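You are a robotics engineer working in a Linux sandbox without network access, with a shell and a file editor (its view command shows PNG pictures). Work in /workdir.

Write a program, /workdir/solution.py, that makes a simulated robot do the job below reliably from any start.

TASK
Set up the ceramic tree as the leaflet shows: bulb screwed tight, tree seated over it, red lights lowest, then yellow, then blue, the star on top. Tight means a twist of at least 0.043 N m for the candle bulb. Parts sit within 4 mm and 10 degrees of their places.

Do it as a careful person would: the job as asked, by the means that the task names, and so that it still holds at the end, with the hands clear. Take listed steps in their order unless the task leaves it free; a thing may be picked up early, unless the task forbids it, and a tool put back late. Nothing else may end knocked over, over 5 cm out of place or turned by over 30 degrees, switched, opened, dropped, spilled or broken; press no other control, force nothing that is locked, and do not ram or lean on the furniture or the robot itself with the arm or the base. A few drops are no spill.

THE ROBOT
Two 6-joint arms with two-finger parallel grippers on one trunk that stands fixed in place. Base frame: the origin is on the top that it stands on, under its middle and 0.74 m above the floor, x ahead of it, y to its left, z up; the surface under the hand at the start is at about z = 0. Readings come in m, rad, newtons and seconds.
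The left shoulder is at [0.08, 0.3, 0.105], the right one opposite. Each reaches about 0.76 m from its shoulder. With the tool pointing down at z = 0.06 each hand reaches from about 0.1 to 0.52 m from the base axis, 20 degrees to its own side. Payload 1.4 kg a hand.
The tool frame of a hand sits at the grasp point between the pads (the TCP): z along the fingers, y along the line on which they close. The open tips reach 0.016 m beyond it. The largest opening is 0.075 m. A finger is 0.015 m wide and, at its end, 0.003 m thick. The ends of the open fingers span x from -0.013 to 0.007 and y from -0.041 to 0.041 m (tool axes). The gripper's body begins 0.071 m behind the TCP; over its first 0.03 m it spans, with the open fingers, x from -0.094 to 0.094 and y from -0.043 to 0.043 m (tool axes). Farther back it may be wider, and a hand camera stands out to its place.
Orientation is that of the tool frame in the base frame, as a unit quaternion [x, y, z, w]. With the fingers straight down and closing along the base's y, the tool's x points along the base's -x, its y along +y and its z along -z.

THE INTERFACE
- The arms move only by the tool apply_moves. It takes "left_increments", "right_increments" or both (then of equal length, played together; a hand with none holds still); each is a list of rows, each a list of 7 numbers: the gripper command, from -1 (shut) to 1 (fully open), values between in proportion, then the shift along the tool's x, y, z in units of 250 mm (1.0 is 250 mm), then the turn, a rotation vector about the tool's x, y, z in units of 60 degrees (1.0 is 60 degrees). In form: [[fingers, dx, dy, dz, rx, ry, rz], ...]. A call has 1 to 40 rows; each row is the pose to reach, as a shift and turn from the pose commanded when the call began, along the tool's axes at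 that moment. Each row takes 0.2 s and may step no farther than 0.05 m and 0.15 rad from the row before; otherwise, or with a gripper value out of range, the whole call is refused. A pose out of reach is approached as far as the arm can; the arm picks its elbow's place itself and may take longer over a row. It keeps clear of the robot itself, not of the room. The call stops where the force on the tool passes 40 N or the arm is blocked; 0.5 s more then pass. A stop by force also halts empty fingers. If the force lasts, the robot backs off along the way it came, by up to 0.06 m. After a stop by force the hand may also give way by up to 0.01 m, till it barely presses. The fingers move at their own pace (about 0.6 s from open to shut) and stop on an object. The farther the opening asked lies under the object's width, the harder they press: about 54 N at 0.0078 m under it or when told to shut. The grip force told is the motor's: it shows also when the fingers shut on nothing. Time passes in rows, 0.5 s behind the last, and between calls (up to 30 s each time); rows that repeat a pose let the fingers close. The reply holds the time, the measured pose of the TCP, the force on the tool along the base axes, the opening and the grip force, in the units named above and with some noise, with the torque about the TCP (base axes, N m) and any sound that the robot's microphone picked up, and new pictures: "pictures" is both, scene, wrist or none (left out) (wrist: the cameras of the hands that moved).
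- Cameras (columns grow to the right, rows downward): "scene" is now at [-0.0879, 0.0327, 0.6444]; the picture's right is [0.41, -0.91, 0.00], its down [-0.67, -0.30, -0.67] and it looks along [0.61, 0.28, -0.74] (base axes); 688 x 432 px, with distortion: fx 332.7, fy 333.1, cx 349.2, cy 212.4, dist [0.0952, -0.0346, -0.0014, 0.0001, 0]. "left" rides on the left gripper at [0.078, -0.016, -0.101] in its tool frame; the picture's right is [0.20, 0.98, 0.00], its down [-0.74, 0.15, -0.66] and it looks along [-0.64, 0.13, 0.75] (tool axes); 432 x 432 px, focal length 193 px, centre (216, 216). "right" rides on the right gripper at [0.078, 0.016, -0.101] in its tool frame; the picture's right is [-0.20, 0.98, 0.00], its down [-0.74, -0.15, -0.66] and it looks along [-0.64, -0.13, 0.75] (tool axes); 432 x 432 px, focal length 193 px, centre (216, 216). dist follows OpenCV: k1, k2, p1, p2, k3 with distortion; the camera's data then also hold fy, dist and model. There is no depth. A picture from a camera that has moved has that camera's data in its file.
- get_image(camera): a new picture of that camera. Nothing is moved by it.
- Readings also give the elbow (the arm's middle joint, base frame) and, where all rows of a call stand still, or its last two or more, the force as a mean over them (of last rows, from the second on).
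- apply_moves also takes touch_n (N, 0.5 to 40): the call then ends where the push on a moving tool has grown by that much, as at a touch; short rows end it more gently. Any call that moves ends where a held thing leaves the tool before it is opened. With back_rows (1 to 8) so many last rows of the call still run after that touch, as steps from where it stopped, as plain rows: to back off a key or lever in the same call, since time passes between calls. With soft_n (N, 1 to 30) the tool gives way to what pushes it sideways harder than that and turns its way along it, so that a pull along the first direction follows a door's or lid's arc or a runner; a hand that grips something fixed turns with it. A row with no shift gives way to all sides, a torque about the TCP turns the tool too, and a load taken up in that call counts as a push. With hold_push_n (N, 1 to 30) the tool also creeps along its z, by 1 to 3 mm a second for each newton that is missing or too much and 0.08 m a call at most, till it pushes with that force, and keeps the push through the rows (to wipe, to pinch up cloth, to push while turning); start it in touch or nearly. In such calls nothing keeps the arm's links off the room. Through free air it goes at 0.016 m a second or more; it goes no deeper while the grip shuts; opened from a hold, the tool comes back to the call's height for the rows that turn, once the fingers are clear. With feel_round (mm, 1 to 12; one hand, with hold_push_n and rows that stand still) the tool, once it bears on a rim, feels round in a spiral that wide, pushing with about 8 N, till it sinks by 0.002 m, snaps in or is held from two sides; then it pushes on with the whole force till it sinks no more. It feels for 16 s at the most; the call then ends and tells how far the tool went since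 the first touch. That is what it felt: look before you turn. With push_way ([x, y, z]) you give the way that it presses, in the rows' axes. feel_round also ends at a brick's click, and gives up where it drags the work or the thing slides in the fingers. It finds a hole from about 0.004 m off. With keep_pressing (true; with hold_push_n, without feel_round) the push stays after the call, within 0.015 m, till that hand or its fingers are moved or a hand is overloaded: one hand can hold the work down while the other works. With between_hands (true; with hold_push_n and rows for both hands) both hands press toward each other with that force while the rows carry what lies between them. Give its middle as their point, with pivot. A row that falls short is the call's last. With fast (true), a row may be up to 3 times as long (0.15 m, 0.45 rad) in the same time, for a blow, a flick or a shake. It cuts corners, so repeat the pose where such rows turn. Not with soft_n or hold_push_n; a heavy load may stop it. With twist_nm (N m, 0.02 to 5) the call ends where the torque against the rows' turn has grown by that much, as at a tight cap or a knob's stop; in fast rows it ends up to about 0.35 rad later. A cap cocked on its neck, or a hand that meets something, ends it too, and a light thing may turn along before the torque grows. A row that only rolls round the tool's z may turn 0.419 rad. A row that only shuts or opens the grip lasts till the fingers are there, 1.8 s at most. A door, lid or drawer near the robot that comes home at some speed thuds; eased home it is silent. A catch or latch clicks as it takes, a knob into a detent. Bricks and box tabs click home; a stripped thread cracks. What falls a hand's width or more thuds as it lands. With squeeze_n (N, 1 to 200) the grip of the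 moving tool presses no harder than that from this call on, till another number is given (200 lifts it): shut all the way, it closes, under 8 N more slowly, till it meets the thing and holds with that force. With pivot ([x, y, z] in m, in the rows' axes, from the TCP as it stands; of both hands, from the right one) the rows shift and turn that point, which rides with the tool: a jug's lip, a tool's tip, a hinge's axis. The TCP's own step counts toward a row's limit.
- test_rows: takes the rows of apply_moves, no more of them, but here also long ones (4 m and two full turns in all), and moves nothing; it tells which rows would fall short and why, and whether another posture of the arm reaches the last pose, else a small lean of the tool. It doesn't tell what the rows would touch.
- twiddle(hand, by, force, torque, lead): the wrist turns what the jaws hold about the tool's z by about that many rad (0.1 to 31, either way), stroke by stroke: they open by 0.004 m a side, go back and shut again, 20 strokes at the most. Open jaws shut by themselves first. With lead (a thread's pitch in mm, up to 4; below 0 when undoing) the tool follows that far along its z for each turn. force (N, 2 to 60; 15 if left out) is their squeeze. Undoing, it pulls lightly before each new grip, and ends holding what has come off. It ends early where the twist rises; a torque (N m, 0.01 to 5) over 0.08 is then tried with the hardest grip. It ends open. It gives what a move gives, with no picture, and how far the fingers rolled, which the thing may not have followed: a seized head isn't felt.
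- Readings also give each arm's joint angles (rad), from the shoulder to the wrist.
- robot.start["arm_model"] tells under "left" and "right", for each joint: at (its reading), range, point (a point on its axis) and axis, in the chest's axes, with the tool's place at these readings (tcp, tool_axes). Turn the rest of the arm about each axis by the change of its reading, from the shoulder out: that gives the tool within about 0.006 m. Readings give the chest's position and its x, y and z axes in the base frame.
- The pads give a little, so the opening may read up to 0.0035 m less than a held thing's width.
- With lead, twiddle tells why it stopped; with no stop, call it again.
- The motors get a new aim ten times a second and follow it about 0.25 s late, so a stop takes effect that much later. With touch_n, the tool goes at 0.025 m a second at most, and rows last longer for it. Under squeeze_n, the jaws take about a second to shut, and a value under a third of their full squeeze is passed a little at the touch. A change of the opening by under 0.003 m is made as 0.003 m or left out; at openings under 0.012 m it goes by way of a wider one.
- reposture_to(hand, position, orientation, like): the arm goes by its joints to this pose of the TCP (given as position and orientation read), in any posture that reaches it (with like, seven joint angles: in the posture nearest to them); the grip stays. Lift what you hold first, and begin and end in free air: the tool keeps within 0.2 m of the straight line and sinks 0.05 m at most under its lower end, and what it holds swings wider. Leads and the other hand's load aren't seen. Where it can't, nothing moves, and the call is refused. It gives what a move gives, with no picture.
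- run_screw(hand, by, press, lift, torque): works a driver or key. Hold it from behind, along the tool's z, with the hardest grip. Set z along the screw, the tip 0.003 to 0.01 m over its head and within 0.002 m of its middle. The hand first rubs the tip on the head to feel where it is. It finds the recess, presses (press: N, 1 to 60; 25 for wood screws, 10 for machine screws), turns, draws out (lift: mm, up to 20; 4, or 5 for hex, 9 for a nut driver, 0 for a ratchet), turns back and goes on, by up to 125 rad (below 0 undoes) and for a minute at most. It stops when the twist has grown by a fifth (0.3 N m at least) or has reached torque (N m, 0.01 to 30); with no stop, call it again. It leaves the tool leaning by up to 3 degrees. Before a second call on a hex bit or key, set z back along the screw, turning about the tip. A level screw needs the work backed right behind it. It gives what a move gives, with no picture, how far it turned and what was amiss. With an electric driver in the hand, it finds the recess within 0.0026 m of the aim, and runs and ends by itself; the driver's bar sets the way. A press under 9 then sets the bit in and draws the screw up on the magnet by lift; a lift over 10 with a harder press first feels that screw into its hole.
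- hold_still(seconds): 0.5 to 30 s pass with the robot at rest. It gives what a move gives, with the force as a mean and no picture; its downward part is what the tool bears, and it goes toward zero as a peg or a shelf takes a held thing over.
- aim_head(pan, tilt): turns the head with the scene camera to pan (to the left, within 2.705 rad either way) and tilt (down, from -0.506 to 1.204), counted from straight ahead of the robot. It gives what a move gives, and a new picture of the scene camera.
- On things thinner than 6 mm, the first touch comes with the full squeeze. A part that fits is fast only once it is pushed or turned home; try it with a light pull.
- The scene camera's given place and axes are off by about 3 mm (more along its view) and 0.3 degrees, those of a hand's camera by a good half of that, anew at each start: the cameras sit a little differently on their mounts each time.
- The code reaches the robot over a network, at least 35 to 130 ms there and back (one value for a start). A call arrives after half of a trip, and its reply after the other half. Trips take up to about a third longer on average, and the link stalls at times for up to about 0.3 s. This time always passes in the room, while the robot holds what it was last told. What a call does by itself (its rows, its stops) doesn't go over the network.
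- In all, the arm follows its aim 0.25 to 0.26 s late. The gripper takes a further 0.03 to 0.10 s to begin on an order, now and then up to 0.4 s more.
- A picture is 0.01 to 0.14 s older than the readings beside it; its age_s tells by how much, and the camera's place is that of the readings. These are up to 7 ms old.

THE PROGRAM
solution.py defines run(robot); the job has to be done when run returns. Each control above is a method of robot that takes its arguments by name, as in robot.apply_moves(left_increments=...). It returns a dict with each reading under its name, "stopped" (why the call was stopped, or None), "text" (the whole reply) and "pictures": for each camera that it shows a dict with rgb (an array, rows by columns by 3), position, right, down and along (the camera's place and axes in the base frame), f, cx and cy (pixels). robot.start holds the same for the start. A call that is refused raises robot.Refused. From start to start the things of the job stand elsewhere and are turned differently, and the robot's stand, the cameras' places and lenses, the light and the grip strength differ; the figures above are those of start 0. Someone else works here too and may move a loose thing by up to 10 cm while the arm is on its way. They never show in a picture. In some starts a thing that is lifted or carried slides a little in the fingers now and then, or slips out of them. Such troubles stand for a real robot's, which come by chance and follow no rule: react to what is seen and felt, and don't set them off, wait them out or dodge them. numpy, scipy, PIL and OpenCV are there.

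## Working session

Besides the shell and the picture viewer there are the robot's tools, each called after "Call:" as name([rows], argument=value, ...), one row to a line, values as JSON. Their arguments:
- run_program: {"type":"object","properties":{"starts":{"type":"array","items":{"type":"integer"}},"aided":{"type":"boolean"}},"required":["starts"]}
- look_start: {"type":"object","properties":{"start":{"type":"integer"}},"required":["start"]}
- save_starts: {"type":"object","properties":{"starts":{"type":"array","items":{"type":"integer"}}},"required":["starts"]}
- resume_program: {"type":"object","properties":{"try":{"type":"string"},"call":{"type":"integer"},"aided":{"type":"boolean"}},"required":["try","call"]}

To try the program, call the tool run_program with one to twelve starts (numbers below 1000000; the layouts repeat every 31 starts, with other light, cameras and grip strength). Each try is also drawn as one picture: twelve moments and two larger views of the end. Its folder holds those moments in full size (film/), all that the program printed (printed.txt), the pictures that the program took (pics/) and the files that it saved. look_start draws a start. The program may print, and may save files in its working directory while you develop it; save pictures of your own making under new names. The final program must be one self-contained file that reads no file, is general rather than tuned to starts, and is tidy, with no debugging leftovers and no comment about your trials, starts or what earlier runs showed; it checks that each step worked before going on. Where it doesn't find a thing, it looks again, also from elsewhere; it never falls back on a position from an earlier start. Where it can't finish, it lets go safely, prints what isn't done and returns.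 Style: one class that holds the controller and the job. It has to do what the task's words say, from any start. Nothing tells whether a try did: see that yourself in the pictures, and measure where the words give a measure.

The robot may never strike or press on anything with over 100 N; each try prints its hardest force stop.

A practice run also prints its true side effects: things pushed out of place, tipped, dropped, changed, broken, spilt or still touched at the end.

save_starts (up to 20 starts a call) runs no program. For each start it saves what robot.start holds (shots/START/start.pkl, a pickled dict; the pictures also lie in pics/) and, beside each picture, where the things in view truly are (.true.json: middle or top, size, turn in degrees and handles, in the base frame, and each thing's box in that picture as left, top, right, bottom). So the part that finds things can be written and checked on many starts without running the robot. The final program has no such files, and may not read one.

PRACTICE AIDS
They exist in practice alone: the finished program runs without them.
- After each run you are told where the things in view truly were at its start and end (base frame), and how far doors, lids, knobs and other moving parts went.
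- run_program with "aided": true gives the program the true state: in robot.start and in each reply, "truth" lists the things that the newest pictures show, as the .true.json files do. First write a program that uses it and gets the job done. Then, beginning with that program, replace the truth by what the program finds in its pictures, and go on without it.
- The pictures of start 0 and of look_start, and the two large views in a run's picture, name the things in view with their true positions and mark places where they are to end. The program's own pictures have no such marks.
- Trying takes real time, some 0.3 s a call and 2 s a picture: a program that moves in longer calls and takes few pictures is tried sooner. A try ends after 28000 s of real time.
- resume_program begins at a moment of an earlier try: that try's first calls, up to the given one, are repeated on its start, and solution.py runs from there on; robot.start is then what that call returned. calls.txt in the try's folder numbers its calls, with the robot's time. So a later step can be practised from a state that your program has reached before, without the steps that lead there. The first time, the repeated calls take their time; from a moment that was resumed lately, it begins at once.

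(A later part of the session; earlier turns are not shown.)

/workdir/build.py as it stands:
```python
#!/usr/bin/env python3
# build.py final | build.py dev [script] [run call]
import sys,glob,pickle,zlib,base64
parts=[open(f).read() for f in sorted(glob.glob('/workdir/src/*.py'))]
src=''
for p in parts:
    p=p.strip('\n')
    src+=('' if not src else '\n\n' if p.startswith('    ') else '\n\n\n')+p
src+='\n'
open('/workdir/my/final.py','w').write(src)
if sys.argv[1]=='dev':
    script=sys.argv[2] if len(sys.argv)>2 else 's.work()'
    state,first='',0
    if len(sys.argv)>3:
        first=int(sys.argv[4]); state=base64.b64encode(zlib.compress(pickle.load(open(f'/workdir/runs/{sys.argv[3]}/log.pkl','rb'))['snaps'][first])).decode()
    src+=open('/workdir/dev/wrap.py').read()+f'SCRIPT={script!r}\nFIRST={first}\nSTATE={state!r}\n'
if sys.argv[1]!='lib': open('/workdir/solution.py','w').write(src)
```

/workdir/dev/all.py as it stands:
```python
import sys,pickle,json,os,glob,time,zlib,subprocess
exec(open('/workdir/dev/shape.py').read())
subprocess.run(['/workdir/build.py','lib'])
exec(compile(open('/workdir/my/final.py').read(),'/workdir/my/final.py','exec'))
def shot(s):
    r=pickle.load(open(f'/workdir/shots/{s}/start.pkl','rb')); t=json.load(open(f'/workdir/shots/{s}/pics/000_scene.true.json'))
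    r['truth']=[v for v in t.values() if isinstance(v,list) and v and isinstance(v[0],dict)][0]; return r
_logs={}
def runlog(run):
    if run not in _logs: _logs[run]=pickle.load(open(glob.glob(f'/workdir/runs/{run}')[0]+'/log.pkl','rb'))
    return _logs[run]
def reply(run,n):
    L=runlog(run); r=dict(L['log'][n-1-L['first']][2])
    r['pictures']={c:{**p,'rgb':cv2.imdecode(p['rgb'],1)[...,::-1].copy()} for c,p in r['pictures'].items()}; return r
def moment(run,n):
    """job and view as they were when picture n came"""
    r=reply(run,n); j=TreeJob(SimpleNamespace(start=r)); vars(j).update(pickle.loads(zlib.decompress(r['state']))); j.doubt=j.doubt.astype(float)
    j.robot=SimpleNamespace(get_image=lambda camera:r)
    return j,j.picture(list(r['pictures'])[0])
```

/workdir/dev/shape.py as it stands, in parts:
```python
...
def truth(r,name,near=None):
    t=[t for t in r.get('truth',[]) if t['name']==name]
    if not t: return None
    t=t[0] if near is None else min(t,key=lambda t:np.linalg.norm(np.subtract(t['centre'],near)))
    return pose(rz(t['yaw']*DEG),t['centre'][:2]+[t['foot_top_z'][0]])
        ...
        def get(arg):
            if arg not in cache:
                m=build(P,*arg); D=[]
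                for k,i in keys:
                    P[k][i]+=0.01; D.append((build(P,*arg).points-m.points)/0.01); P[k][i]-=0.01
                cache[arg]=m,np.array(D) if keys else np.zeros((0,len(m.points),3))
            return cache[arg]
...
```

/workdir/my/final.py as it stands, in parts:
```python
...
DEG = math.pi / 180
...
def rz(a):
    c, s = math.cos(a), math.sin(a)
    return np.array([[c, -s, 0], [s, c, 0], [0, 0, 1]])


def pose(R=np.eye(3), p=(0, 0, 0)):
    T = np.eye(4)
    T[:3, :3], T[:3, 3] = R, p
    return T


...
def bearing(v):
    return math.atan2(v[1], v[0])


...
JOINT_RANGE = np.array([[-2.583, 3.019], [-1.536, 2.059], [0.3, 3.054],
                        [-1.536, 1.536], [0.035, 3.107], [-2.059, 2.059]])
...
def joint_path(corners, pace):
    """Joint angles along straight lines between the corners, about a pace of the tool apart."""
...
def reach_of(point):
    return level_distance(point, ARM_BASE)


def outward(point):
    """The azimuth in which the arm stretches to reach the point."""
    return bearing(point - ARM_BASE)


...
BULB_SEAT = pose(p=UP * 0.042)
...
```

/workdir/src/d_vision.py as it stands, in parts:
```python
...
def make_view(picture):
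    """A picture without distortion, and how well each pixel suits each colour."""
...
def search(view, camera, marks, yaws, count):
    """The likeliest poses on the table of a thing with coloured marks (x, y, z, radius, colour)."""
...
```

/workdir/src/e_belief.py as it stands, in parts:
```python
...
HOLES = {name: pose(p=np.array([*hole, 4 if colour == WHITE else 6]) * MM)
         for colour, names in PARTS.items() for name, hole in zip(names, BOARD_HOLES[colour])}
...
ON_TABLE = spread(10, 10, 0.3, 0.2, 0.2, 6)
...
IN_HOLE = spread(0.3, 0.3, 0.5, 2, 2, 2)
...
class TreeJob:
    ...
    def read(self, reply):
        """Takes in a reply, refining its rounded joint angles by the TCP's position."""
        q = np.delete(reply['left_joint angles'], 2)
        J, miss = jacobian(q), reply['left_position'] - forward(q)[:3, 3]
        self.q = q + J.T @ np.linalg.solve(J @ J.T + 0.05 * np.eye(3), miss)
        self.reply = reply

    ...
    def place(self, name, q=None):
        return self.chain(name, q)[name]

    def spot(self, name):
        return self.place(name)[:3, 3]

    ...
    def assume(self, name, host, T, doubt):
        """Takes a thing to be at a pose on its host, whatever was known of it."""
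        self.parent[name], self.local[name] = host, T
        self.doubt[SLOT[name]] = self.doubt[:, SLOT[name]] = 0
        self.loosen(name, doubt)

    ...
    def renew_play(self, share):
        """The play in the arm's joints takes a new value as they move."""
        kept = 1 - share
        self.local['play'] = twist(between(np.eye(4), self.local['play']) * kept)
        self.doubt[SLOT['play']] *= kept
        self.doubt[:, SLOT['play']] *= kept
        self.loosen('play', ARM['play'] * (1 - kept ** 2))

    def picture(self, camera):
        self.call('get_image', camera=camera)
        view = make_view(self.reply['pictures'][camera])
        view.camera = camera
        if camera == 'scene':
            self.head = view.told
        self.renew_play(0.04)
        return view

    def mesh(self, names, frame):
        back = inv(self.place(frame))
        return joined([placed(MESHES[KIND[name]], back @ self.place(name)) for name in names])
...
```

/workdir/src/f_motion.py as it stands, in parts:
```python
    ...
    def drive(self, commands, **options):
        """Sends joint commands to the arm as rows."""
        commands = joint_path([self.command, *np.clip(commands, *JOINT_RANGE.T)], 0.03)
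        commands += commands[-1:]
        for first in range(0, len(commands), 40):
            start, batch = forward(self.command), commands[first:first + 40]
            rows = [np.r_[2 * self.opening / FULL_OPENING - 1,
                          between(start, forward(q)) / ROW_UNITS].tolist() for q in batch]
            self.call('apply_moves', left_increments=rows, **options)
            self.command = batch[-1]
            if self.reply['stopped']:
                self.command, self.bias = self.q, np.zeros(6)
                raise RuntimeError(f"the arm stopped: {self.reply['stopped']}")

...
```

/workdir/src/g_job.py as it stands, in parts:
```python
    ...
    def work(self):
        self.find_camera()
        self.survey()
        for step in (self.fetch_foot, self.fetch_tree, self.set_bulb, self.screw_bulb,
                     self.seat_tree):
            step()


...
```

```bash
cd /workdir; cat > dev/mock.py <<'E'
exec(open('/workdir/dev/all.py').read())
def layout(s):
    r=shot(s); st=truth(r,'tree star'); b=truth(r,'candle bulb'); y=bearing(st[:3,3]-b[:3,3])-math.pi/2
    return r,{'board':pose(rz(y),(st[:3,3]-rz(y)@[0.08,0.035,0])*[1,1,0]),'foot':truth(r,'tree foot'),'tree':truth(r,'glazed tree')}
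class Mock(TreeJob):
    def __init__(s,start,jig=None):
        r,L=layout(start); super().__init__(SimpleNamespace(start=r)); s.width=0; s.out=[]; s.n=0; s.pics=0; s.strokes=0
        if jig: jig(L)
        for k,T in L.items(): s.assume(k,None,T,ON_TABLE)
        for p,h in HOLES.items(): s.assume(p,'board',h,IN_HOLE)
    def follow(s,path,free=True):
        s.q=s.command=path[-1]; s.n+=1
    def drive(s,c,**k): s.reply['left_grip_width']=s.opening or s.width; s.n+=1
    def shut(s,name,width,sq):
        s.width=width; super().shut(name,width,sq); T=s.place('tool')
        if name=='bulb' and s.parent[name]=='foot':
            s.strokes+=1; s.local['bulb']=BULB_SEAT; s.reply['left_torque']=[0,0,0.2*(s.strokes>2)]
        elif name in('foot','tree'): s.out.append('%s(az%d,p%d)'%(name,(bearing(T[:3,2])-outward(T[:3,3]))/DEG,-math.asin(T[2,2])/DEG))
    def drag(s,name,route):
        a=s.spot(name); super().drag(name,route); s.out.append('r%.3f>%.3f'%(reach_of(a),reach_of(s.spot(name))))
    def picture(s,camera): s.pics+=1; return SimpleNamespace(camera=camera)
    def see(s,view,name): return True
    def call(s,*a,**k): pass
    def find_camera(s): pass
    def plan_screwing(s):
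        p=super().plan_screwing(); s.out.append('screw%d:%d'%(p[0],(p[2]-p[1])/DEG)); return p
if __name__=='__main__':
    for st in map(int,sys.argv[1:]) if len(sys.argv)>1 else [i for i in range(31) if i!=26]:
        m=Mock(st); t=time.time()
        try: m.work()
        except RuntimeError as e: m.out.append('FAIL '+str(e))
        print(st,*m.out,m.n,m.pics,'%.0fs'%(time.time()-t))
E
python3 dev/mock.py
```

```text
0 foot(az0,p47) r0.575>0.471 tree(az21,p19) r0.747>0.675 screw58:119 screw58:119 tree(az-5,p19) 100 56 1s
1 foot(az0,p48) r0.572>0.468 tree(az-22,p20) r0.740>0.668 screw58:119 screw58:119 tree(az0,p19) 98 54 1s
2 foot(az0,p48) r0.590>0.469 tree(az22,p13) r0.764>0.675 screw58:119 screw58:119 tree(az0,p19) 100 56 1s
3 foot(az0,p48) r0.567>0.479 tree(az-22,p19) r0.745>0.665 screw58:119 screw58:119 tree(az0,p20) 98 54 1s
4 foot(az0,p48) r0.582>0.470 tree(az-21,p19) r0.754>0.665 screw58:119 screw58:119 tree(az0,p19) 99 55 1s
5 foot(az0,p48) r0.556>0.476 tree(az12,p19) r0.756>0.676 screw58:119 screw58:119 tree(az0,p20) 96 52 1s
6 foot(az0,p48) r0.592>0.472 tree(az-22,p19) r0.741>0.669 screw58:119 screw58:119 tree(az0,p19) 98 54 1s
7 foot(az0,p47) r0.593>0.471 tree(az0,p19) r0.765>0.665 screw58:119 screw58:119 tree(az0,p20) 100 56 1s
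8 foot(az0,p48) r0.591>0.472 tree(az-21,p19) r0.763>0.674 screw58:119 screw58:119 tree(az0,p19) 101 57 1s
9 foot(az0,p48) r0.566>0.470 tree(az0,p20) r0.781>0.661 screw58:119 screw58:119 tree(az0,p19) 99 55 1s
10 foot(az0,p48) r0.598>0.469 tree(az-21,p19) r0.763>0.674 screw58:119 screw58:119 tree(az0,p19) 101 57 1s
11 foot(az0,p48) r0.565>0.470 tree(az0,p20) r0.732>0.672 screw58:119 screw58:119 tree(az0,p19) 98 54 1s
12 foot(az0,p48) r0.589>0.469 tree(az0,p19) r0.780>0.680 screw58:119 screw58:119 tree(az0,p19) 99 55 1s
13 foot(az0,p48) r0.578>0.472 tree(az-11,p13) r0.785>0.679 screw58:119 screw58:119 tree(az0,p19) 99 55 1s
14 foot(az0,p47) r0.565>0.469 tree(az-21,p13) r0.772>0.666 screw58:119 screw58:119 tree(az0,p19) 99 55 1s
15 foot(az0,p48) r0.595>0.470 tree(az-22,p19) r0.739>0.668 screw58:119 screw58:119 tree(az0,p19) 100 56 1s
16 foot(az0,p47) r0.567>0.470 tree(az-22,p19) r0.722>0.669 screw58:119 screw58:119 tree(az0,p19) 98 54 1s
17 foot(az0,p47) r0.597>0.470 tree(az0,p19) r0.756>0.676 screw58:119 screw58:119 tree(az0,p19) 98 54 1s
18 foot(az0,p48) r0.575>0.470 tree(az-22,p19) r0.716>0.663 screw58:119 screw58:119 tree(az0,p19) 98 54 1s
19 foot(az0,p47) r0.597>0.470 tree(az-21,p20) r0.756>0.676 screw58:119 screw58:119 tree(az0,p19) 98 54 1s
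20 foot(az0,p47) r0.594>0.471 tree(az-22,p19) r0.722>0.668 screw58:119 screw58:119 tree(az0,p20) 100 56 1s
21 foot(az0,p48) r0.583>0.472 tree(az-10,p13) r0.786>0.666 screw58:119 screw58:119 tree(az0,p19) 101 57 1s
22 foot(az0,p48) r0.571>0.472 tree(az-21,p1) r0.802>0.678 screw58:119 screw58:119 tree(az0,p19) 100 56 1s
23 foot(az0,p48) r0.579>0.470 tree(az-22,p20) r0.747>0.675 screw58:119 screw58:119 tree(az0,p19) 98 54 1s
24 foot(az0,p47) r0.591>0.469 tree(az0,p19) r0.769>0.669 screw58:119 screw58:119 tree(az0,p19) 101 57 1s
25 foot(az0,p48) r0.590>0.470 tree(az-21,p13) r0.774>0.667 screw58:119 screw58:119 tree(az0,p20) 99 55 1s
27 foot(az0,p48) r0.596>0.468 tree(az-22,p20) r0.738>0.667 screw58:119 screw58:119 tree(az0,p19) 98 54 1s
28 foot(az0,p48) r0.589>0.470 tree(az0,p20) r0.732>0.679 screw58:119 screw58:119 tree(az0,p19) 98 54 1s
29 foot(az0,p48) r0.580>0.471 tree(az-21,p19) r0.725>0.671 screw58:119 screw58:119 tree(az0,p19) 98 54 1s
30 foot(az0,p47) r0.577>0.467 tree(az21,p20) r0.751>0.679 screw58:119 screw58:119 tree(az0,p19) 98 54 1s
```

Call:
run_program(starts=[8], aided=true)

```text
start 8: the program ran to its end; ended at 0 s after 1 calls; force stops 0; side effects: none; picture: runs/014_start8/film.png
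truly, at the start (base frame, m): tree foot middle [0.563, -0.011, 0.027], turned -172.0 degrees; glazed tree middle [0.762, 0.0, 0.094], turned -173.0 degrees; peg light middle [0.419, 0.097, 0.022], turned -180.0 degrees; peg light middle [0.379, 0.056, 0.022], turned -180.0 degrees; peg light middle [0.339, 0.016, 0.022], turned -180.0 degrees; peg light middle [0.299, 0.096, 0.022], turned -180.0 degrees; peg light middle [0.419, 0.017, 0.022], turned -180.0 degrees; peg light middle [0.379, 0.096, 0.022], turned -180.0 degrees; peg light middle [0.339, 0.056, 0.022], turned -180.0 degrees; peg light middle [0.299, 0.016, 0.022], turned -180.0 degrees; peg light middle [0.419, 0.057, 0.022], turned -180.0 degrees; peg light middle [0.379, 0.016, 0.022], turned -180.0 degrees; peg light middle [0.339, 0.096, 0.022], turned -180.0 degrees; peg light middle [0.299, 0.056, 0.022], turned -180.0 degrees; tree star middle [0.254, 0.021, 0.035], turned -180.0 degrees; candle bulb middle [0.254, 0.086, 0.029], turned -180.0 degrees
truly, at the end (base frame, m): tree foot middle [0.563, -0.011, 0.027], turned -172.0 degrees; glazed tree middle [0.762, 0.0, 0.094], turned -173.0 degrees; peg light middle [0.419, 0.097, 0.022], turned -180.0 degrees; peg light middle [0.379, 0.056, 0.022], turned -180.0 degrees; peg light middle [0.339, 0.016, 0.022], turned -180.0 degrees; peg light middle [0.299, 0.096, 0.022], turned -180.0 degrees; peg light middle [0.419, 0.017, 0.022], turned -180.0 degrees; peg light middle [0.379, 0.096, 0.022], turned -180.0 degrees; peg light middle [0.339, 0.056, 0.022], turned -180.0 degrees; peg light middle [0.299, 0.016, 0.022], turned -180.0 degrees; peg light middle [0.419, 0.057, 0.022], turned -180.0 degrees; peg light middle [0.379,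 0.016, 0.022], turned -180.0 degrees; peg light middle [0.339, 0.096, 0.022], turned -180.0 degrees; peg light middle [0.299, 0.056, 0.022], turned -180.0 degrees; tree star middle [0.254, 0.021, 0.035], turned -180.0 degrees; candle bulb middle [0.254, 0.086, 0.029], turned -180.0 degrees
1 tion.py", line 1295, in work
    self.find_camera()
    ~~~~~~~~~~~~~~~~^^
  File "solution.py", line 857, in find_camera
    view = self.picture('left')
  File "solution.py", line 791, in picture
    self.call('get_image', camera=camera)
    ~~~~~~~~~^^^^^^^^^^^^^^^^^^^^^^^^^^^^
  File "solution.py", line 1319, in call
    super().call(control,**k)
    ~~~~~~~~~~~~^^^^^^^^^^^^^
  File "solution.py", line 727, in call
    self.read(getattr(self.robot, control)(**arguments))
    ~~~~~~~~~^^^^^^^^^^^^^^^^^^^^^^^^^^^^^^^^^^^^^^^^^^^
  File "solution.py", line 721, in read
    q = np.delete(reply['left_joint angles'], 2)
                  ~~~~~^^^^^^^^^^^^^^^^^^^^^
KeyError: 'left_joint angles'

calls 1 pics 0 cpu 0
```

```bash
cd /workdir; cat > ed.py <<'E'
def sub(f,old,new,n=1):
    f='/workdir/'+(f if '/' in f else 'src/'+f); s=open(f).read()
    assert s.count(old)==n,(f,s.count(old),old[:60])
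    open(f,'w').write(s.replace(old,new))
def method(f,name,new):
    """replace a def (at any indent) by new text; '' deletes"""
    import re
    f='/workdir/'+(f if '/' in f else 'src/'+f); s=open(f).read()
    m=re.search(r'^( *)def '+name+r'\(',s,re.M); ind=len(m.group(1))
    e=re.search(r'\n\n+(?= {0,%d}[^ \n])|\n*\Z'%ind,s[m.end():])
    a,b=m.start(),m.end()+e.start()
    s=s[:a]+new.strip('\n')+s[b:] if new else s[:a]+s[m.end()+e.end():]
    open(f,'w').write(s)
E
python3 - <<'E'
from ed import *
method('e_belief.py','picture','''
    def picture(self, camera):
        if camera not in self.reply['pictures']:
            self.drive([], pictures='scene' if camera == 'scene' else 'wrist')
        view = make_view(self.reply['pictures'].pop(camera))
        view.camera = camera
        if camera == 'scene':
            self.head = view.told
        self.renew_play(0.04)
        return view
''')
sub('f_motion.py','''        commands = joint_path([self.command, *np.clip(commands, *JOINT_RANGE.T)], 0.03)
        commands += commands[-1:]
''','''        corners = np.clip([self.command, *commands], *JOINT_RANGE.T)
        commands = joint_path(corners, 0.03) + [corners[-1]]
''')
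sub('dev/all.py','''    j.robot=SimpleNamespace(get_image=lambda camera:r)
''','')
E
./build.py dev
```

```text
(no output)
```

Call:
run_program(starts=[8], aided=true)

```text
start 8: the program ran to its end; ended at 189 s after 140 calls; force stops 0; side effects: none; picture: runs/015_start8/film.png
truly, at the start (base frame, m): tree foot middle [0.563, -0.011, 0.027], turned -172.0 degrees; glazed tree middle [0.762, 0.0, 0.094], turned -173.0 degrees; peg light middle [0.419, 0.097, 0.022], turned -180.0 degrees; peg light middle [0.379, 0.056, 0.022], turned -180.0 degrees; peg light middle [0.339, 0.016, 0.022], turned -180.0 degrees; peg light middle [0.299, 0.096, 0.022], turned -180.0 degrees; peg light middle [0.419, 0.017, 0.022], turned -180.0 degrees; peg light middle [0.379, 0.096, 0.022], turned -180.0 degrees; peg light middle [0.339, 0.056, 0.022], turned -180.0 degrees; peg light middle [0.299, 0.016, 0.022], turned -180.0 degrees; peg light middle [0.419, 0.057, 0.022], turned -180.0 degrees; peg light middle [0.379, 0.016, 0.022], turned -180.0 degrees; peg light middle [0.339, 0.096, 0.022], turned -180.0 degrees; peg light middle [0.299, 0.056, 0.022], turned -180.0 degrees; tree star middle [0.254, 0.021, 0.035], turned -180.0 degrees; candle bulb middle [0.254, 0.086, 0.029], turned -180.0 degrees
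truly, at the end (base frame, m): tree foot middle [0.514, 0.198, 0.027], turned -167.0 degrees; glazed tree middle [0.666, -0.004, 0.094], turned -174.0 degrees; peg light middle [0.419, 0.097, 0.022], turned -180.0 degrees; peg light middle [0.379, 0.056, 0.022], turned -180.0 degrees; peg light middle [0.339, 0.016, 0.022], turned -180.0 degrees; peg light middle [0.299, 0.096, 0.022], turned -180.0 degrees; peg light middle [0.419, 0.017, 0.022], turned -180.0 degrees; peg light middle [0.379, 0.096, 0.022], turned -180.0 degrees; peg light middle [0.339, 0.056, 0.022], turned -180.0 degrees; peg light middle [0.299, 0.016, 0.022], turned -180.0 degrees; peg light middle [0.419, 0.057, 0.022], turned -180.0 degrees; peg light middle [0.379, 0.016, 0.022], turned -180.0 degrees; peg light middle [0.339, 0.096, 0.022], turned -180.0 degrees; peg light middle [0.299, 0.056, 0.022], turned -180.0 degrees; tree star middle [0.254, 0.021, 0.035], turned -180.0 degrees; candle bulb middle [0.514, 0.198, 0.072], turned 153.0 degrees
140 SETBACK screw_bulb the bulb is not seen where it should be
140 Traceback (most recent call last):
  File "solution.py", line 1363, in run
    exec(SCRIPT)
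    ~~~~^^^^^^^^
  File "<string>", line 1, in <module>
  File "solution.py", line 1300, in work
    step()
    ~~~~^^
  File "solution.py", line 1351, in f
    try: return getattr(TreeJob,name)(s,*a,**k)
                ~~~~~~~~~~~~~~~~~~~~~^^^^^^^^^^
  File "solution.py", line 1226, in screw_bulb
    self.look('foot', 'bulb')
    ~~~~~~~~~^^^^^^^^^^^^^^^^
  File "solution.py", line 853, in look
    raise RuntimeError(f'the {name} is not seen where it should be')
RuntimeError: the bulb is not seen where it should be

calls 140 pics 36 cpu 7
```

```bash
cd /workdir; head -48 runs/015_start8/trace.txt | tr -s ' '; echo ...; grep -v move runs/015_start8/trace.txt | sed -n '27,200p' | tr -s ' ' | head -70
```

```text
0 > survey t=0
1 sight scene board BAD sh 0.25 n 395 sur 0.6 [ 3.7 1.5 1.3 0. -0. 2.9]
1 sight scene board BAD sh 0.17 n 414 sur 0.9 [ 0.6 -4.9 -1.4 -0. -0. -4.4]
1 saw board sh 0.73 n 412 sur 0.4 [ 2.3 0.5 0.8 -0.1 0. 0.1] at [336.2 53.1 0. ] err
1 sight scene foot BAD sh 0.24 n 182 sur 1.9 [-16.5 -1.8 -1.6 0.1 0.1 43.6]
1 sight scene foot BAD sh 0.22 n 188 sur 2.6 [ 22.1 -6.4 5.3 -0.2 -0.1 -41.6]
1 saw foot sh 0.93 n 147 sur 0.6 [ 6.2 -0.4 -0.2 0. -0.1 3.4] at [564.2 -15.4 0. ] err [ 1.2 -4.4 0. ] -5 0.0 0
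1 saw tree sh 0.83 n 321 sur 2.4 [-20.5 -1.2 -4.8 0. 0.2 6.5] at [769. -4.1 -0. ] err [ 7.1 -4.1 -0.5] 0 0.0 0
1 > fetch_foot t=1
1 > close_in foot t=1
1 > travel t=1
2 move 18 dq [ 546 297 -305 -743 4 -5] err [ 0.5 1. -3.5 0.2 -3.2 -3. ] [ 0.2 -0.9 0.8] bias [ 0 1 -4 0 -3 -3] 
3 move 1 dq [ 0 1 -4 0 -3 -3] err [ 0.7 -5. 9.1 -1.6 6.8 7. ] [-1. 1.1 -0.4] bias [ 1 -4 6 -1 4 4] 
4 saw foot sh 0.85 n 420 sur 2.5 [-4.4 -5.6 10. -1.8 -1.7 5.2] at [567.1 -15.2 0. ] err [ 4. -4.2 0. ] -2 0.1 0
5 move 2 dq [ 28 -71 105 -72 78 99] err [ 0. 8.6 -22.1 11.3 -3.5 -1.7] [ 1.5 -1.6 2.3] bias [ 1 5 -17 10 0 2] 
6 saw foot sh 0.82 n 411 sur 1.0 [-0.3 -0.6 0.7 -0.1 -0.2 0.2] at [566.6 -15.2 0. ] err [ 3.5 -4.2 0. ] -2 0.1 0
7 move 3 dq [ 1 69 -21 -55 -1 0] err [ 1.7 -2.5 23.2 -8. 2.8 0.3] [-3. 1.3 -6.5] bias [3 2 7 2 3 3] 
8 move 1 dq [ 2 -2 23 -8 3 0] err [ -0.2 -0.1 -15.2 3.2 0.7 0.2] [ 2.3 -1.3 5.5] bias [ 3 2 -9 5 4 3] 
9 move 1 dq [ 0 0 -15 3 1 0] err [ 1.7 0.2 14.2 -11.4 -1.3 0.2] [-1.2 -0.7 -4. ] bias [ 4 2 6 -6 2 3] 
10 move 1 dq [ 2 0 14 -11 -1 0] err [ -1.5 0.1 -10.6 9.8 3.5 -1.8] [1.1 1.2 2.7] bias [ 3 2 -5 3 6 1] 
11 move 1 dq [ -2 0 -11 10 4 -2] err [-0.7 0.5 -3.1 -1.8 -8.1 0.1] [ 0.4 -1.4 1.1] bias [ 2 3 -8 2 -2 1] 
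12 saw foot sh 0.83 n 484 sur 0.7 [-0.4 0.2 -0.1 -0. -0.1 0.1] at [566.3 -15. 0. ] err [ 3.3 -4. 0. ] -2 0.1 0
13 move 2 dq [ -1 44 -7 -42 -8 0] err [ 1.6 -7.6 26.2 -9.8 4.5 -0.2] [-3.1 1.8 -4.4] bias [ 4 -5 18 -8 2 1] 
14 move 1 dq [ 2 -8 26 -10 4 0] err [ -2.2 13. -31.3 28.2 -3.9 -0.2] [1.1 0.1 0.8] bias [ 2 8 -13 20 -2 1] 
15 move 1 dq [ -2 13 -31 28 -4 0] err [ 0.8 -12.1 27.6 -30.7 3.4 2.7] [ 0.4 -0.3 0.4] bias [ 2 -4 14 -11 2 4] 
16 saw foot sh 0.81 n 527 sur 1.7 [ 0.8 1.3 0.3 -0.1 0. 0.1] at [566.6 -14.8 0. ] err [ 3.6 -3.8 0. ] -1 0.1 0
16 > shut foot 200 t=21
17 > drag foot t=23
18 move 9 dq [ -51 -124 212 -88 0 1] err [-18. 4.9 -26.6 54.8 25.9 14.6] [ 2.9 14.4 0.1] bias [-16 1 -12 44 28 18] 
19 saw foot sh 0.82 n 500 sur 0.2 [ 0.2 -0.7 -0.1 0.1 -0. 0.1] at [556.3 9.6 0. ] err [ 5.3 -0.5 0. ] 3 0.1 0
20 move 9 dq [-51 -73 102 5 26 15] err [ -3.1 -8.1 24.7 -33.3 13.6 -7.1] [ 2.6 3.5 -0.6] bias [-19 -7 12 11 41 11] 
21 saw foot sh 0.81 n 507 sur 2.0 [ 0.3 -1.1 0.4 -0.7 0.8 -5.8] at [549.1 45.1 0.1] err [ 6.3 1.4 -0.9] 1 0.7 1
22 move 9 dq [-60 -92 154 -79 9 -8] err [ 2.1 -4.6 1.6 2.7 -10.6 -2.7] [-1.8 -2.2 1.3] bias [-17 -12 14 14 31 9] 
23 saw foot sh 0.82 n 503 sur 2.1 [ 0.7 1.3 -1.6 1. -0.5 0.9] at [547.7 88.1 -0. ] err [ 4.7 2. -0. ] -1 0.3 0
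24 move 2 dq [-13 -20 30 -10 -13 -8] err [-2. 4.6 -9.6 11.3 0.7 -0.4] [ 0.6 1. -0.2] bias [-19 -7 4 25 31 8] 
25 saw foot sh 0.82 n 503 sur 0.3 [ 0.4 -0.4 -0.1 -0.1 -0.1 0.8] at [544.5 93.6 -0.1] err [ 5.5 1.5 -0.1] 0 0.2 0
26 move 9 dq [-65 -78 114 -30 0 0] err [ 6.8 -4.3 7.1 -7.3 -1.7 -0. ] [-1.6 -3.4 0.4] bias [-12 -11 11 18 30 8] 
27 saw foot sh 0.79 n 502 sur 0.8 [ 0. 0.3 -0.7 0.3 0.1 2.4] at [537.3 136.2 -0.1] err [ 5.3 1. -0.1] -1 0.4 0
28 move 9 dq [-71 -77 112 -39 -4 -1] err [ 1.9 5.7 -7.7 5. -0.2 3.1] [ 0.7 -1.3 -0.4] bias [-10 -6 4 23 29 11] 
29 saw foot sh 0.78 n 502 sur 0.6 [0.3 0.2 0. 0.2 0. 3.3] at [527. 176.5 -0.1] err [ 5. 2.3 -0.1] -1 0.6 0
30 move 6 dq [-56 -46 63 -13 -1 3] err [-10.7 1.4 -3.4 5.6 -4.2 -2. ] [ 0.7 4.3 -0.1] bias [-21 -4 0 28 25 9] 
31 saw foot sh 0.75 n 500 sur 0.5 [ 0. 0.1 -0.1 0. -0. 2.8] at [519.1 200.8 -0.1] err [ 5.1 2.5 -0.1] -1 0.6 0
31 > let_go t=45
32 move 1 dq [0 0 0 0 0 0] err [-5. -0.6 -2.2 5.5 0. -2. ] [0.1 2.5 0.3] bias [ 2 -4 14 -11 2 4] [-0.07, -0.13, -0.09]
34 move 9 dq [ 5 -124 -31 156 3 3] err [ -3.1 6.7 -13. 8.4 -5.2 -3.6] [1.8 0.2 1. ] bias [-1 3 1 -2 -4 0] 
35 saw foot sh 0.84 n 417 sur 1.0 [-0.9 -3.7 -0.1 0.5 0.1 -0.2] at [519. 196.6 -0. ] err [ 5. -1.4 -0. ] -1 0.1 0
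35 > fetch_tree t=50
35 > close_in tree t=50
...
35 > fetch_tree t=50
35 > close_in tree t=50
35 > travel t=50
38 saw tree sh 0.64 n 731 sur 1.5 [ 1.5 -0.6 -2. -0. -0.4 0.3] at [765.2 -3.5 -0.1] err [ 3.1 -3.5 -0.6] 0 0.1 0
41 saw tree sh 0.59 n 708 sur 2.1 [ 1.6 1.9 -0.4 0. -0.1 0.3] at [765.8 -3.5 -0.1] err [ 3.7 -3.5 -0.6] 0 0.1 0
47 saw tree sh 0.56 n 865 sur 0.3 [ 0.3 -0.2 0.2 -0. 0. 0. ] at [766. -3.5 -0.1] err [ 2.8 -3.5 -0.6] 0 0.1 0
53 saw tree sh 0.58 n 789 sur 1.1 [ 0. -1. -0.4 0. -0.1 -0. ] at [765.9 -3.5 -0.1] err [ 2.7 -3.6 -0.6] 0 0.1 0
59 saw tree sh 0.55 n 939 sur 1.0 [-0.2 -0.9 0.1 -0. -0.1 -0.1] at [765.8 -3.6 -0.1] err [ 2.6 -3.6 -0.6] 0 0.1 0
59 > shut tree 200 t=77
60 > drag tree t=79
62 saw tree sh 0.55 n 866 sur 0.3 [ 0.2 -1.2 0.1 -0. 0.1 0.2] at [733.1 -3.1 -0.1] err [ 2. -5.2 -0.6] 0 0.1 0
64 saw tree sh 0.57 n 808 sur 0.2 [-0.2 -0.5 -0.1 -0.1 0. -0.1] at [692.7 -4. -0.1] err [ 1.7 -5. -0.6] 0 0.1 0
66 saw tree sh 0.56 n 830 sur 0.5 [-1.2 -1.1 -0.1 -0.1 0.1 -1.6] at [665.4 -8.2 -0.1] err [ 1.4 -5. -0.6] -1 0.1 0
66 > let_go t=89
70 saw tree sh 0.62 n 821 sur 1.2 [ 5.9 3.4 -0.6 -0. -0.3 0.6] at [669.4 -4.8 -0. ] err [ 3.2 -0.8 -0.5] 0 0.1 0
70 > set_bulb t=95
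70 > pick bulb 15 t=95
70 > close_in board t=95
70 > travel t=95
73 saw board sh 0.72 n 607 sur 1.0 [-1.4 0.4 0.4 0.4 0.1 0.2] at [336.1 53. -0. ] err
76 saw board sh 0.68 n 564 sur 1.1 [ 0.6 1.2 0.1 0.1 0.1 -0.1] at [336.1 52.9 -0. ] err
78 saw board sh 0.59 n 516 sur 1.8 [-0.9 -0.9 0.2 -0. 0. 0.5] at [336.1 53. -0. ] err
78 > shut bulb 15 t=107
80 saw board sh 0.60 n 523 sur 1.7 [ 0.8 0.4 -0.3 0. -0. -0.1] at [336.1 53. -0. ] err
80 saw bulb sh 0.40 n 86 sur 2.3 [ 0.4 -1.5 0.4 1. 2.7 -1. ] at [256.1 83.3 3.8] err [ 1. -2.3 -0.2] -1 2.9 0
83 saw board sh 0.73 n 594 sur 0.4 [-0.4 0.3 0. 0.1 -0. 0. ] at [336. 53. -0.] err
83 saw bulb sh 0.44 n 120 sur 2.1 [ 1.8 -1.4 1.5 0. -0.8 -0.7] at [253. 84. 65.8] err [ 1.1 -1.6 0.8] -1 2.3 0
83 > insert bulb foot t=115
83 > travel t=115
86 saw foot sh 0.79 n 440 sur 1.1 [ 0. 2.1 -0.9 0.3 0. 0.5] at [518.1 196.1 -0. ] err [ 4.1 -2. -0. ] -1 0.1 0
86 saw bulb sh 0.46 n 117 sur 0.6 [ 0. 0. -0.1 -0.1 -0.5 -0.2] at [519.3 194.4 76.1] err [ 2.5 -2.4 0.1] -2 0.7 3
92 saw foot sh 0.80 n 460 sur 0.6 [ 0.1 0.4 -0.3 0. 0.1 0.2] at [518.1 196.1 -0. ] err [ 4.2 -1.9 -0. ] -1 0.1 0
92 saw bulb sh 0.48 n 114 sur 0.5 [ 0.1 -0.1 -0. -0.2 -0.3 -0.2] at [518.6 195.3 66.6] err [ 2.6 -3.5 -0.4] -2 0.5 3
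98 saw foot sh 0.80 n 460 sur 0.7 [ 0.3 0.5 -0.1 -0. 0.1 0. ] at [518.3 196.3 -0. ] err [ 4.3 -1.8 -0. ] -1 0.1 0
98 saw bulb sh 0.48 n 111 sur 0.4 [-0.2 0.1 -0.1 0.1 0.2 0.2] at [514.8 196.9 55.7] err [ 2. -3.2 -0.4] -2 0.5 2
104 saw foot sh 0.81 n 454 sur 1.6 [ 0.4 1.4 -0.4 0.1 0. 0.1] at [518.3 196.4 -0. ] err [ 4.3 -1.6 -0. ] -1 0.1 0
104 saw bulb sh 0.45 n 112 sur 0.1 [-0. 0. -0. 0. 0. 0.] at [519.3 197.8 59.2] err [ 2.2 -2.2 0.2] -1 0.3 2
110 saw foot sh 0.81 n 457 sur 1.9 [-0.5 -1.4 -0.4 -0.1 0.1 -0. ] at [518.2 196.2 -0. ] err [ 4.2 -1.8 -0. ] -1 0.1 0
110 saw bulb sh 0.45 n 117 sur 0.2 [ 0.1 -0. 0.1 0. -0.1 -0. ] at [516.8 197.2 56.5] err [ 1.9 -2.9 0.5] -2 0.3 2
112 saw foot sh 0.80 n 471 sur 0.7 [ 0.1 0. -0.6 0.1 0.1 0. ] at [518.2 196.2 -0. ] err [ 4.3 -1.8 -0. ] -1 0.1 0
112 saw bulb sh 0.44 n 105 sur 0.5 [ 0. -0. -0.1 -0.1 -0.3 0.1] at [518.2 196.6 50.7] err [ 2.2 -3.3 -0.3] -1 0.1 2
120 saw foot sh 0.78 n 463 sur 0.8 [ 0.3 0.6 -0.8 -0. 0.1 0.1] at [518.3 196.3 -0. ] err [ 4.3 -1.8 -0. ] -1 0.1 0
120 saw bulb sh 0.45 n 114 sur 1.1 [ 0.7 -0.5 0.6 0.1 -0.1 0. ] at [521. 198.2 53.3] err [ 2.5 -2.9 -0.7] -1 1.0 2
128 saw foot sh 0.80 n 473 sur 1.2 [ 0.4 1.2 -0.2 0. 0. 0.1] at [518.3 196.4 -0. ] err [ 4.3 -1.6 -0. ] -1 0.1 0
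128 saw bulb sh 0.47 n 95 sur 1.2 [-0.2 0.3 -0.3 0.3 -0.3 -0.1] at [517. 195.3 47.7] err [ 2.8 -2.6 -0.3] -1 0.5 0
128 > screw_bulb t=166
132 > let_go t=175
140 saw foot sh 0.67 n 577 sur 1.1 [-0.4 -0.9 -0.4 0.1 -0.2 0.1] at [517.9 195.9 -0. ] err [ 4. -2.2 -0. ] -1 0.1 0
140 sight left bulb BAD sh 0.34 n 110 sur 1.6 [-0.4 -0.5 -1.2 0.4 -0.7 -0.1]
140 SETBACK screw_bulb the bulb is not seen where it should be
140 Traceback (most recent call last):
 File "solution.py", line 1363, in run
 exec(SCRIPT)
 ~~~~^^^^^^^^
 File "<string>", line 1, in <module>
 File "solution.py", line 1300, in work
 step()
 ~~~~^^
 File "solution.py", line 1351, in f
 try: return getattr(TreeJob,name)(s,*a,**k)
 ~~~~~~~~~~~~~~~~~~~~~^^^^^^^^^^
 File "solution.py", line 1226, in screw_bulb
 self.look('foot', 'bulb')
 ~~~~~~~~~^^^^^^^^^^^^^^^^
 File "solution.py", line 853, in look
 raise RuntimeError(f'the {name} is not seen where it should be')
RuntimeError: the bulb is not seen where it should be
```

```bash
cd /workdir; cat > /tmp/t1.py <<'E'
exec(open('/workdir/dev/all.py').read())
np.set_printoptions(precision=1)
L=runlog('015_start8')['log']; c0=None; q0=None
for n,(c,k,r) in enumerate(L,1):
    cm=r.get('command',c0)
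    if c0 is not None and (n<17 or 83<n<111): print(n,'%.1f'%r['time'],'dc',' '.join('%6.1f'%x for x in (cm-c0)*1000),'| dq',' '.join('%6.1f'%x for x in (r['q']-q0)*1000),'| lead',' '.join('%5.1f'%x for x in (cm-r['q'])*1000))
    c0=cm; q0=r['q']
E
python3 /tmp/t1.py
```

```text
3 8.5 dc    1.8    6.6   -9.9    1.3   -5.6   -5.4 | dq   -0.2    6.0  -12.6    1.8   -9.9  -10.0 | lead   2.5   1.6  -0.8  -0.3   1.2   1.6
4 9.2 dc    0.0    0.0    0.0    0.0    0.0    0.0 | dq   -0.0   -0.1   -0.1    0.0   -0.0    0.0 | lead   2.5   1.7  -0.8  -0.3   1.2   1.6
5 10.6 dc   29.2  -81.9  118.2  -79.2   83.3  104.1 | dq   28.1  -79.2  127.6  -83.8   82.0  101.0 | lead   3.6  -1.0 -10.1   4.3   2.5   4.7
6 11.3 dc    0.0    0.0    0.0    0.0    0.0    0.0 | dq   -0.6    0.0    2.0    0.0    0.2   -0.0 | lead   4.2  -1.0 -12.2   4.3   2.3   4.8
7 12.7 dc   -2.0   80.7  -31.6  -55.5   -5.1   -1.7 | dq   -1.2   72.0  -43.9  -47.5   -4.2    0.1 | lead   3.4   7.7   0.2  -3.7   1.4   3.0
8 13.6 dc    3.6  -13.7   35.9   -7.8    6.6    0.4 | dq    1.8   -2.4   38.3  -11.0    2.0   -0.0 | lead   5.1  -3.6  -2.2  -0.5   6.0   3.4
9 14.6 dc   -3.2    4.9  -28.1   14.4    0.5    0.1 | dq   -1.9   -0.3  -29.4   14.7    2.0   -0.0 | lead   3.8   1.6  -0.9  -0.8   4.5   3.5
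10 15.5 dc    4.7    2.1   26.9  -22.6   -5.9    0.2 | dq    3.2    0.1   24.8  -21.3   -4.8    1.9 | lead   5.3   3.6   1.3  -2.1   3.5   1.8
11 16.5 dc   -6.3   -0.4  -23.4   21.1    8.3   -4.7 | dq   -0.8   -0.4   -7.6   11.6   11.7   -1.9 | lead  -0.2   3.6 -14.6   7.3   0.1  -1.0
12 17.2 dc    0.0    0.0    0.0    0.0    0.0    0.0 | dq    0.0   -0.0    0.3   -0.7    0.0   -0.0 | lead  -0.2   3.7 -14.9   8.0   0.1  -1.0
13 18.4 dc   -1.3   49.2   -6.7  -53.9  -12.3    1.9 | dq   -3.1   52.1  -33.1  -32.2  -12.0   -0.0 | lead   1.6   0.8  11.6 -13.7  -0.2   0.9
14 19.4 dc    6.2  -18.8   38.8   -9.7    9.2   -0.8 | dq    3.8  -20.6   57.3  -37.9    8.3   -0.1 | lead   4.0   2.6  -6.9  14.5   0.7   0.2
15 20.3 dc   -7.0   24.3  -44.1   39.5   -8.7   -0.0 | dq   -2.9   25.1  -58.9   59.0   -7.3   -2.9 | lead  -0.0   1.7   7.9  -5.0  -0.7   3.1
16 21.1 dc    0.0    0.0    0.0    0.0    0.0    0.0 | dq   -0.4   -0.4   -0.2   -0.0   -0.9   -0.0 | lead   0.4   2.1   8.1  -5.0   0.1   3.2
84 119.2 dc -579.4  817.5 -977.4  363.1  361.2  756.0 | dq -581.0  811.8 -980.4  362.8  357.9  751.0 | lead  -2.4   7.6  -6.4   1.3   1.4   0.9
85 120.2 dc    4.3    5.1  -10.6   13.1    4.8    7.2 | dq    3.8   13.8  -20.4   17.7    5.1    6.9 | lead  -2.0  -1.1   3.5  -3.3   1.0   1.3
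86 120.9 dc    0.0    0.0    0.0    0.0    0.0    0.0 | dq   -1.3    1.3    2.6   -0.5   -0.3    0.1 | lead  -0.7  -2.3   0.9  -2.8   1.3   1.2
87 122.2 dc    0.1  -25.5   86.3  -74.8    9.1   -7.5 | dq    1.9  -19.5   80.4  -67.3   13.1   -4.1 | lead  -2.4  -8.3   6.7 -10.3  -2.7  -2.2
88 123.1 dc   -3.4   14.1  -22.5   15.4   -8.8    6.0 | dq   -1.6    5.4  -17.8    8.0   -9.2    2.2 | lead  -4.2   0.4   2.0  -2.9  -2.3   1.6
89 124.0 dc    4.5  -13.7   20.9  -15.0    9.9   -5.8 | dq    2.3   -2.8   14.1  -11.0   10.2   -0.0 | lead  -2.0 -10.5   8.8  -7.0  -2.6  -4.1
90 125.0 dc   -5.8    8.1  -18.9   18.3   -9.9   -0.9 | dq   -4.6   -0.2   -0.1    3.9   -8.1   -2.0 | lead  -3.1  -2.2 -10.0   7.3  -4.4  -3.1
91 125.9 dc    8.5    1.7   -5.9    3.2    7.8    5.8 | dq    2.9   -0.2   -8.9    5.2    0.4    1.9 | lead   2.4  -0.4  -7.0   5.3   3.0   0.9
92 126.7 dc    0.0    0.0    0.0    0.0    0.0    0.0 | dq    0.1    0.4   -1.2    0.6   -0.1   -0.1 | lead   2.3  -0.8  -5.9   4.7   3.0   0.9
93 127.7 dc    2.6  -10.2   43.8  -41.6    8.9   -4.8 | dq    2.9   -0.1   33.1  -28.9    9.3    0.2 | lead   2.0 -10.9   4.9  -8.0   2.6  -4.1
94 128.6 dc   -3.9   -1.5  -13.7   -2.2   -4.3   -1.5 | dq   -0.7   -2.8   -2.1   -8.7    0.3   -5.1 | lead  -1.2  -9.7  -6.8  -1.5  -2.0  -0.5
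95 129.6 dc    2.4   12.4   13.9   17.7   -1.7    9.0 | dq    0.1   -0.8   16.4   10.7   -2.1   10.1 | lead   1.1   3.5  -9.2   5.4  -1.6  -1.5
96 130.5 dc   -0.1    2.0  -28.0  -15.4    6.1  -10.6 | dq    1.3    5.1  -41.9   -1.5    4.3   -7.1 | lead  -0.3   0.4   4.7  -8.6   0.2  -5.0
97 131.5 dc   -4.2  -14.3   39.5   -2.8   -7.8    6.1 | dq   -1.5   -5.8   42.7   -5.4   -4.2    2.1 | lead  -2.9  -8.1   1.5  -6.0  -3.5  -1.1
98 132.2 dc    0.0    0.0    0.0    0.0    0.0    0.0 | dq    0.0    0.0    0.0    0.0    0.0    0.0 | lead  -2.9  -8.1   1.5  -6.0  -3.5  -1.1
99 133.2 dc   -1.5   15.3  -32.0   16.6   -2.0   -6.4 | dq   -1.4    2.0  -25.9   12.1    0.2   -2.0 | lead  -3.0   5.3  -4.5  -1.4  -5.6  -5.4
100 134.2 dc    2.3    2.2   19.6  -17.9   -2.2    4.3 | dq    2.7    4.8   10.7  -12.2    0.1    2.0 | lead  -3.3   2.7   4.3  -7.2  -8.0  -3.1
101 135.2 dc   -5.0  -13.8  -16.7   16.6   -2.4   -5.4 | dq   -5.4   -1.3  -13.1   19.1   -8.5   -2.9 | lead  -2.9  -9.8   0.7  -9.6  -1.8  -5.5
102 136.1 dc    7.5   -1.3   21.9  -24.9   11.0    6.2 | dq    4.5   -5.4   14.5  -23.8    5.1   -0.0 | lead   0.1  -5.8   8.1 -10.7   4.0   0.7
103 137.1 dc   -6.6   15.3  -18.2   21.3    1.0    1.4 | dq   -5.5    3.7   -3.3    6.9    5.2    1.0 | lead  -1.1   5.8  -6.8   3.8  -0.2   1.2
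104 137.8 dc    0.0    0.0    0.0    0.0    0.0    0.0 | dq    0.5    0.1    0.0   -0.0    1.8    0.0 | lead  -1.6   5.7  -6.8   3.8  -2.0   1.2
105 138.8 dc    6.9   -5.7   -1.8    3.9   -8.3   -6.3 | dq    5.0    3.4  -11.7   10.0  -11.0   -3.0 | lead   0.3  -3.5   3.1  -2.3   0.7  -2.1
106 139.8 dc   -8.2   -8.9   22.7  -17.3   10.4    6.3 | dq   -4.0   -3.5   18.5  -14.2   14.4    5.0 | lead  -3.9  -8.8   7.4  -5.4  -3.2  -0.8
107 140.7 dc    4.9    6.2  -21.4   19.3  -13.6   -8.2 | dq    2.5    0.2   -1.5    2.4  -15.2  -10.0 | lead  -1.5  -2.8 -12.5  11.5  -1.7   1.0
108 141.7 dc   -6.1   -1.2   -7.1    5.6   11.1   11.4 | dq   -5.5   -0.0  -19.2   15.9    6.8    8.1 | lead  -2.0  -3.9  -0.4   1.2   2.6   4.4
109 142.6 dc    8.5    0.1   24.9  -21.5   -5.0   -6.2 | dq    5.2    0.0   24.8  -19.2   -1.7   -5.2 | lead   1.3  -3.9  -0.4  -1.0  -0.7   3.3
110 143.4 dc    0.0    0.0    0.0    0.0    0.0    0.0 | dq   -0.1   -1.6    1.5   -0.7    0.0    0.1 | lead   1.4  -2.3  -1.9  -0.3  -0.7   3.2
```

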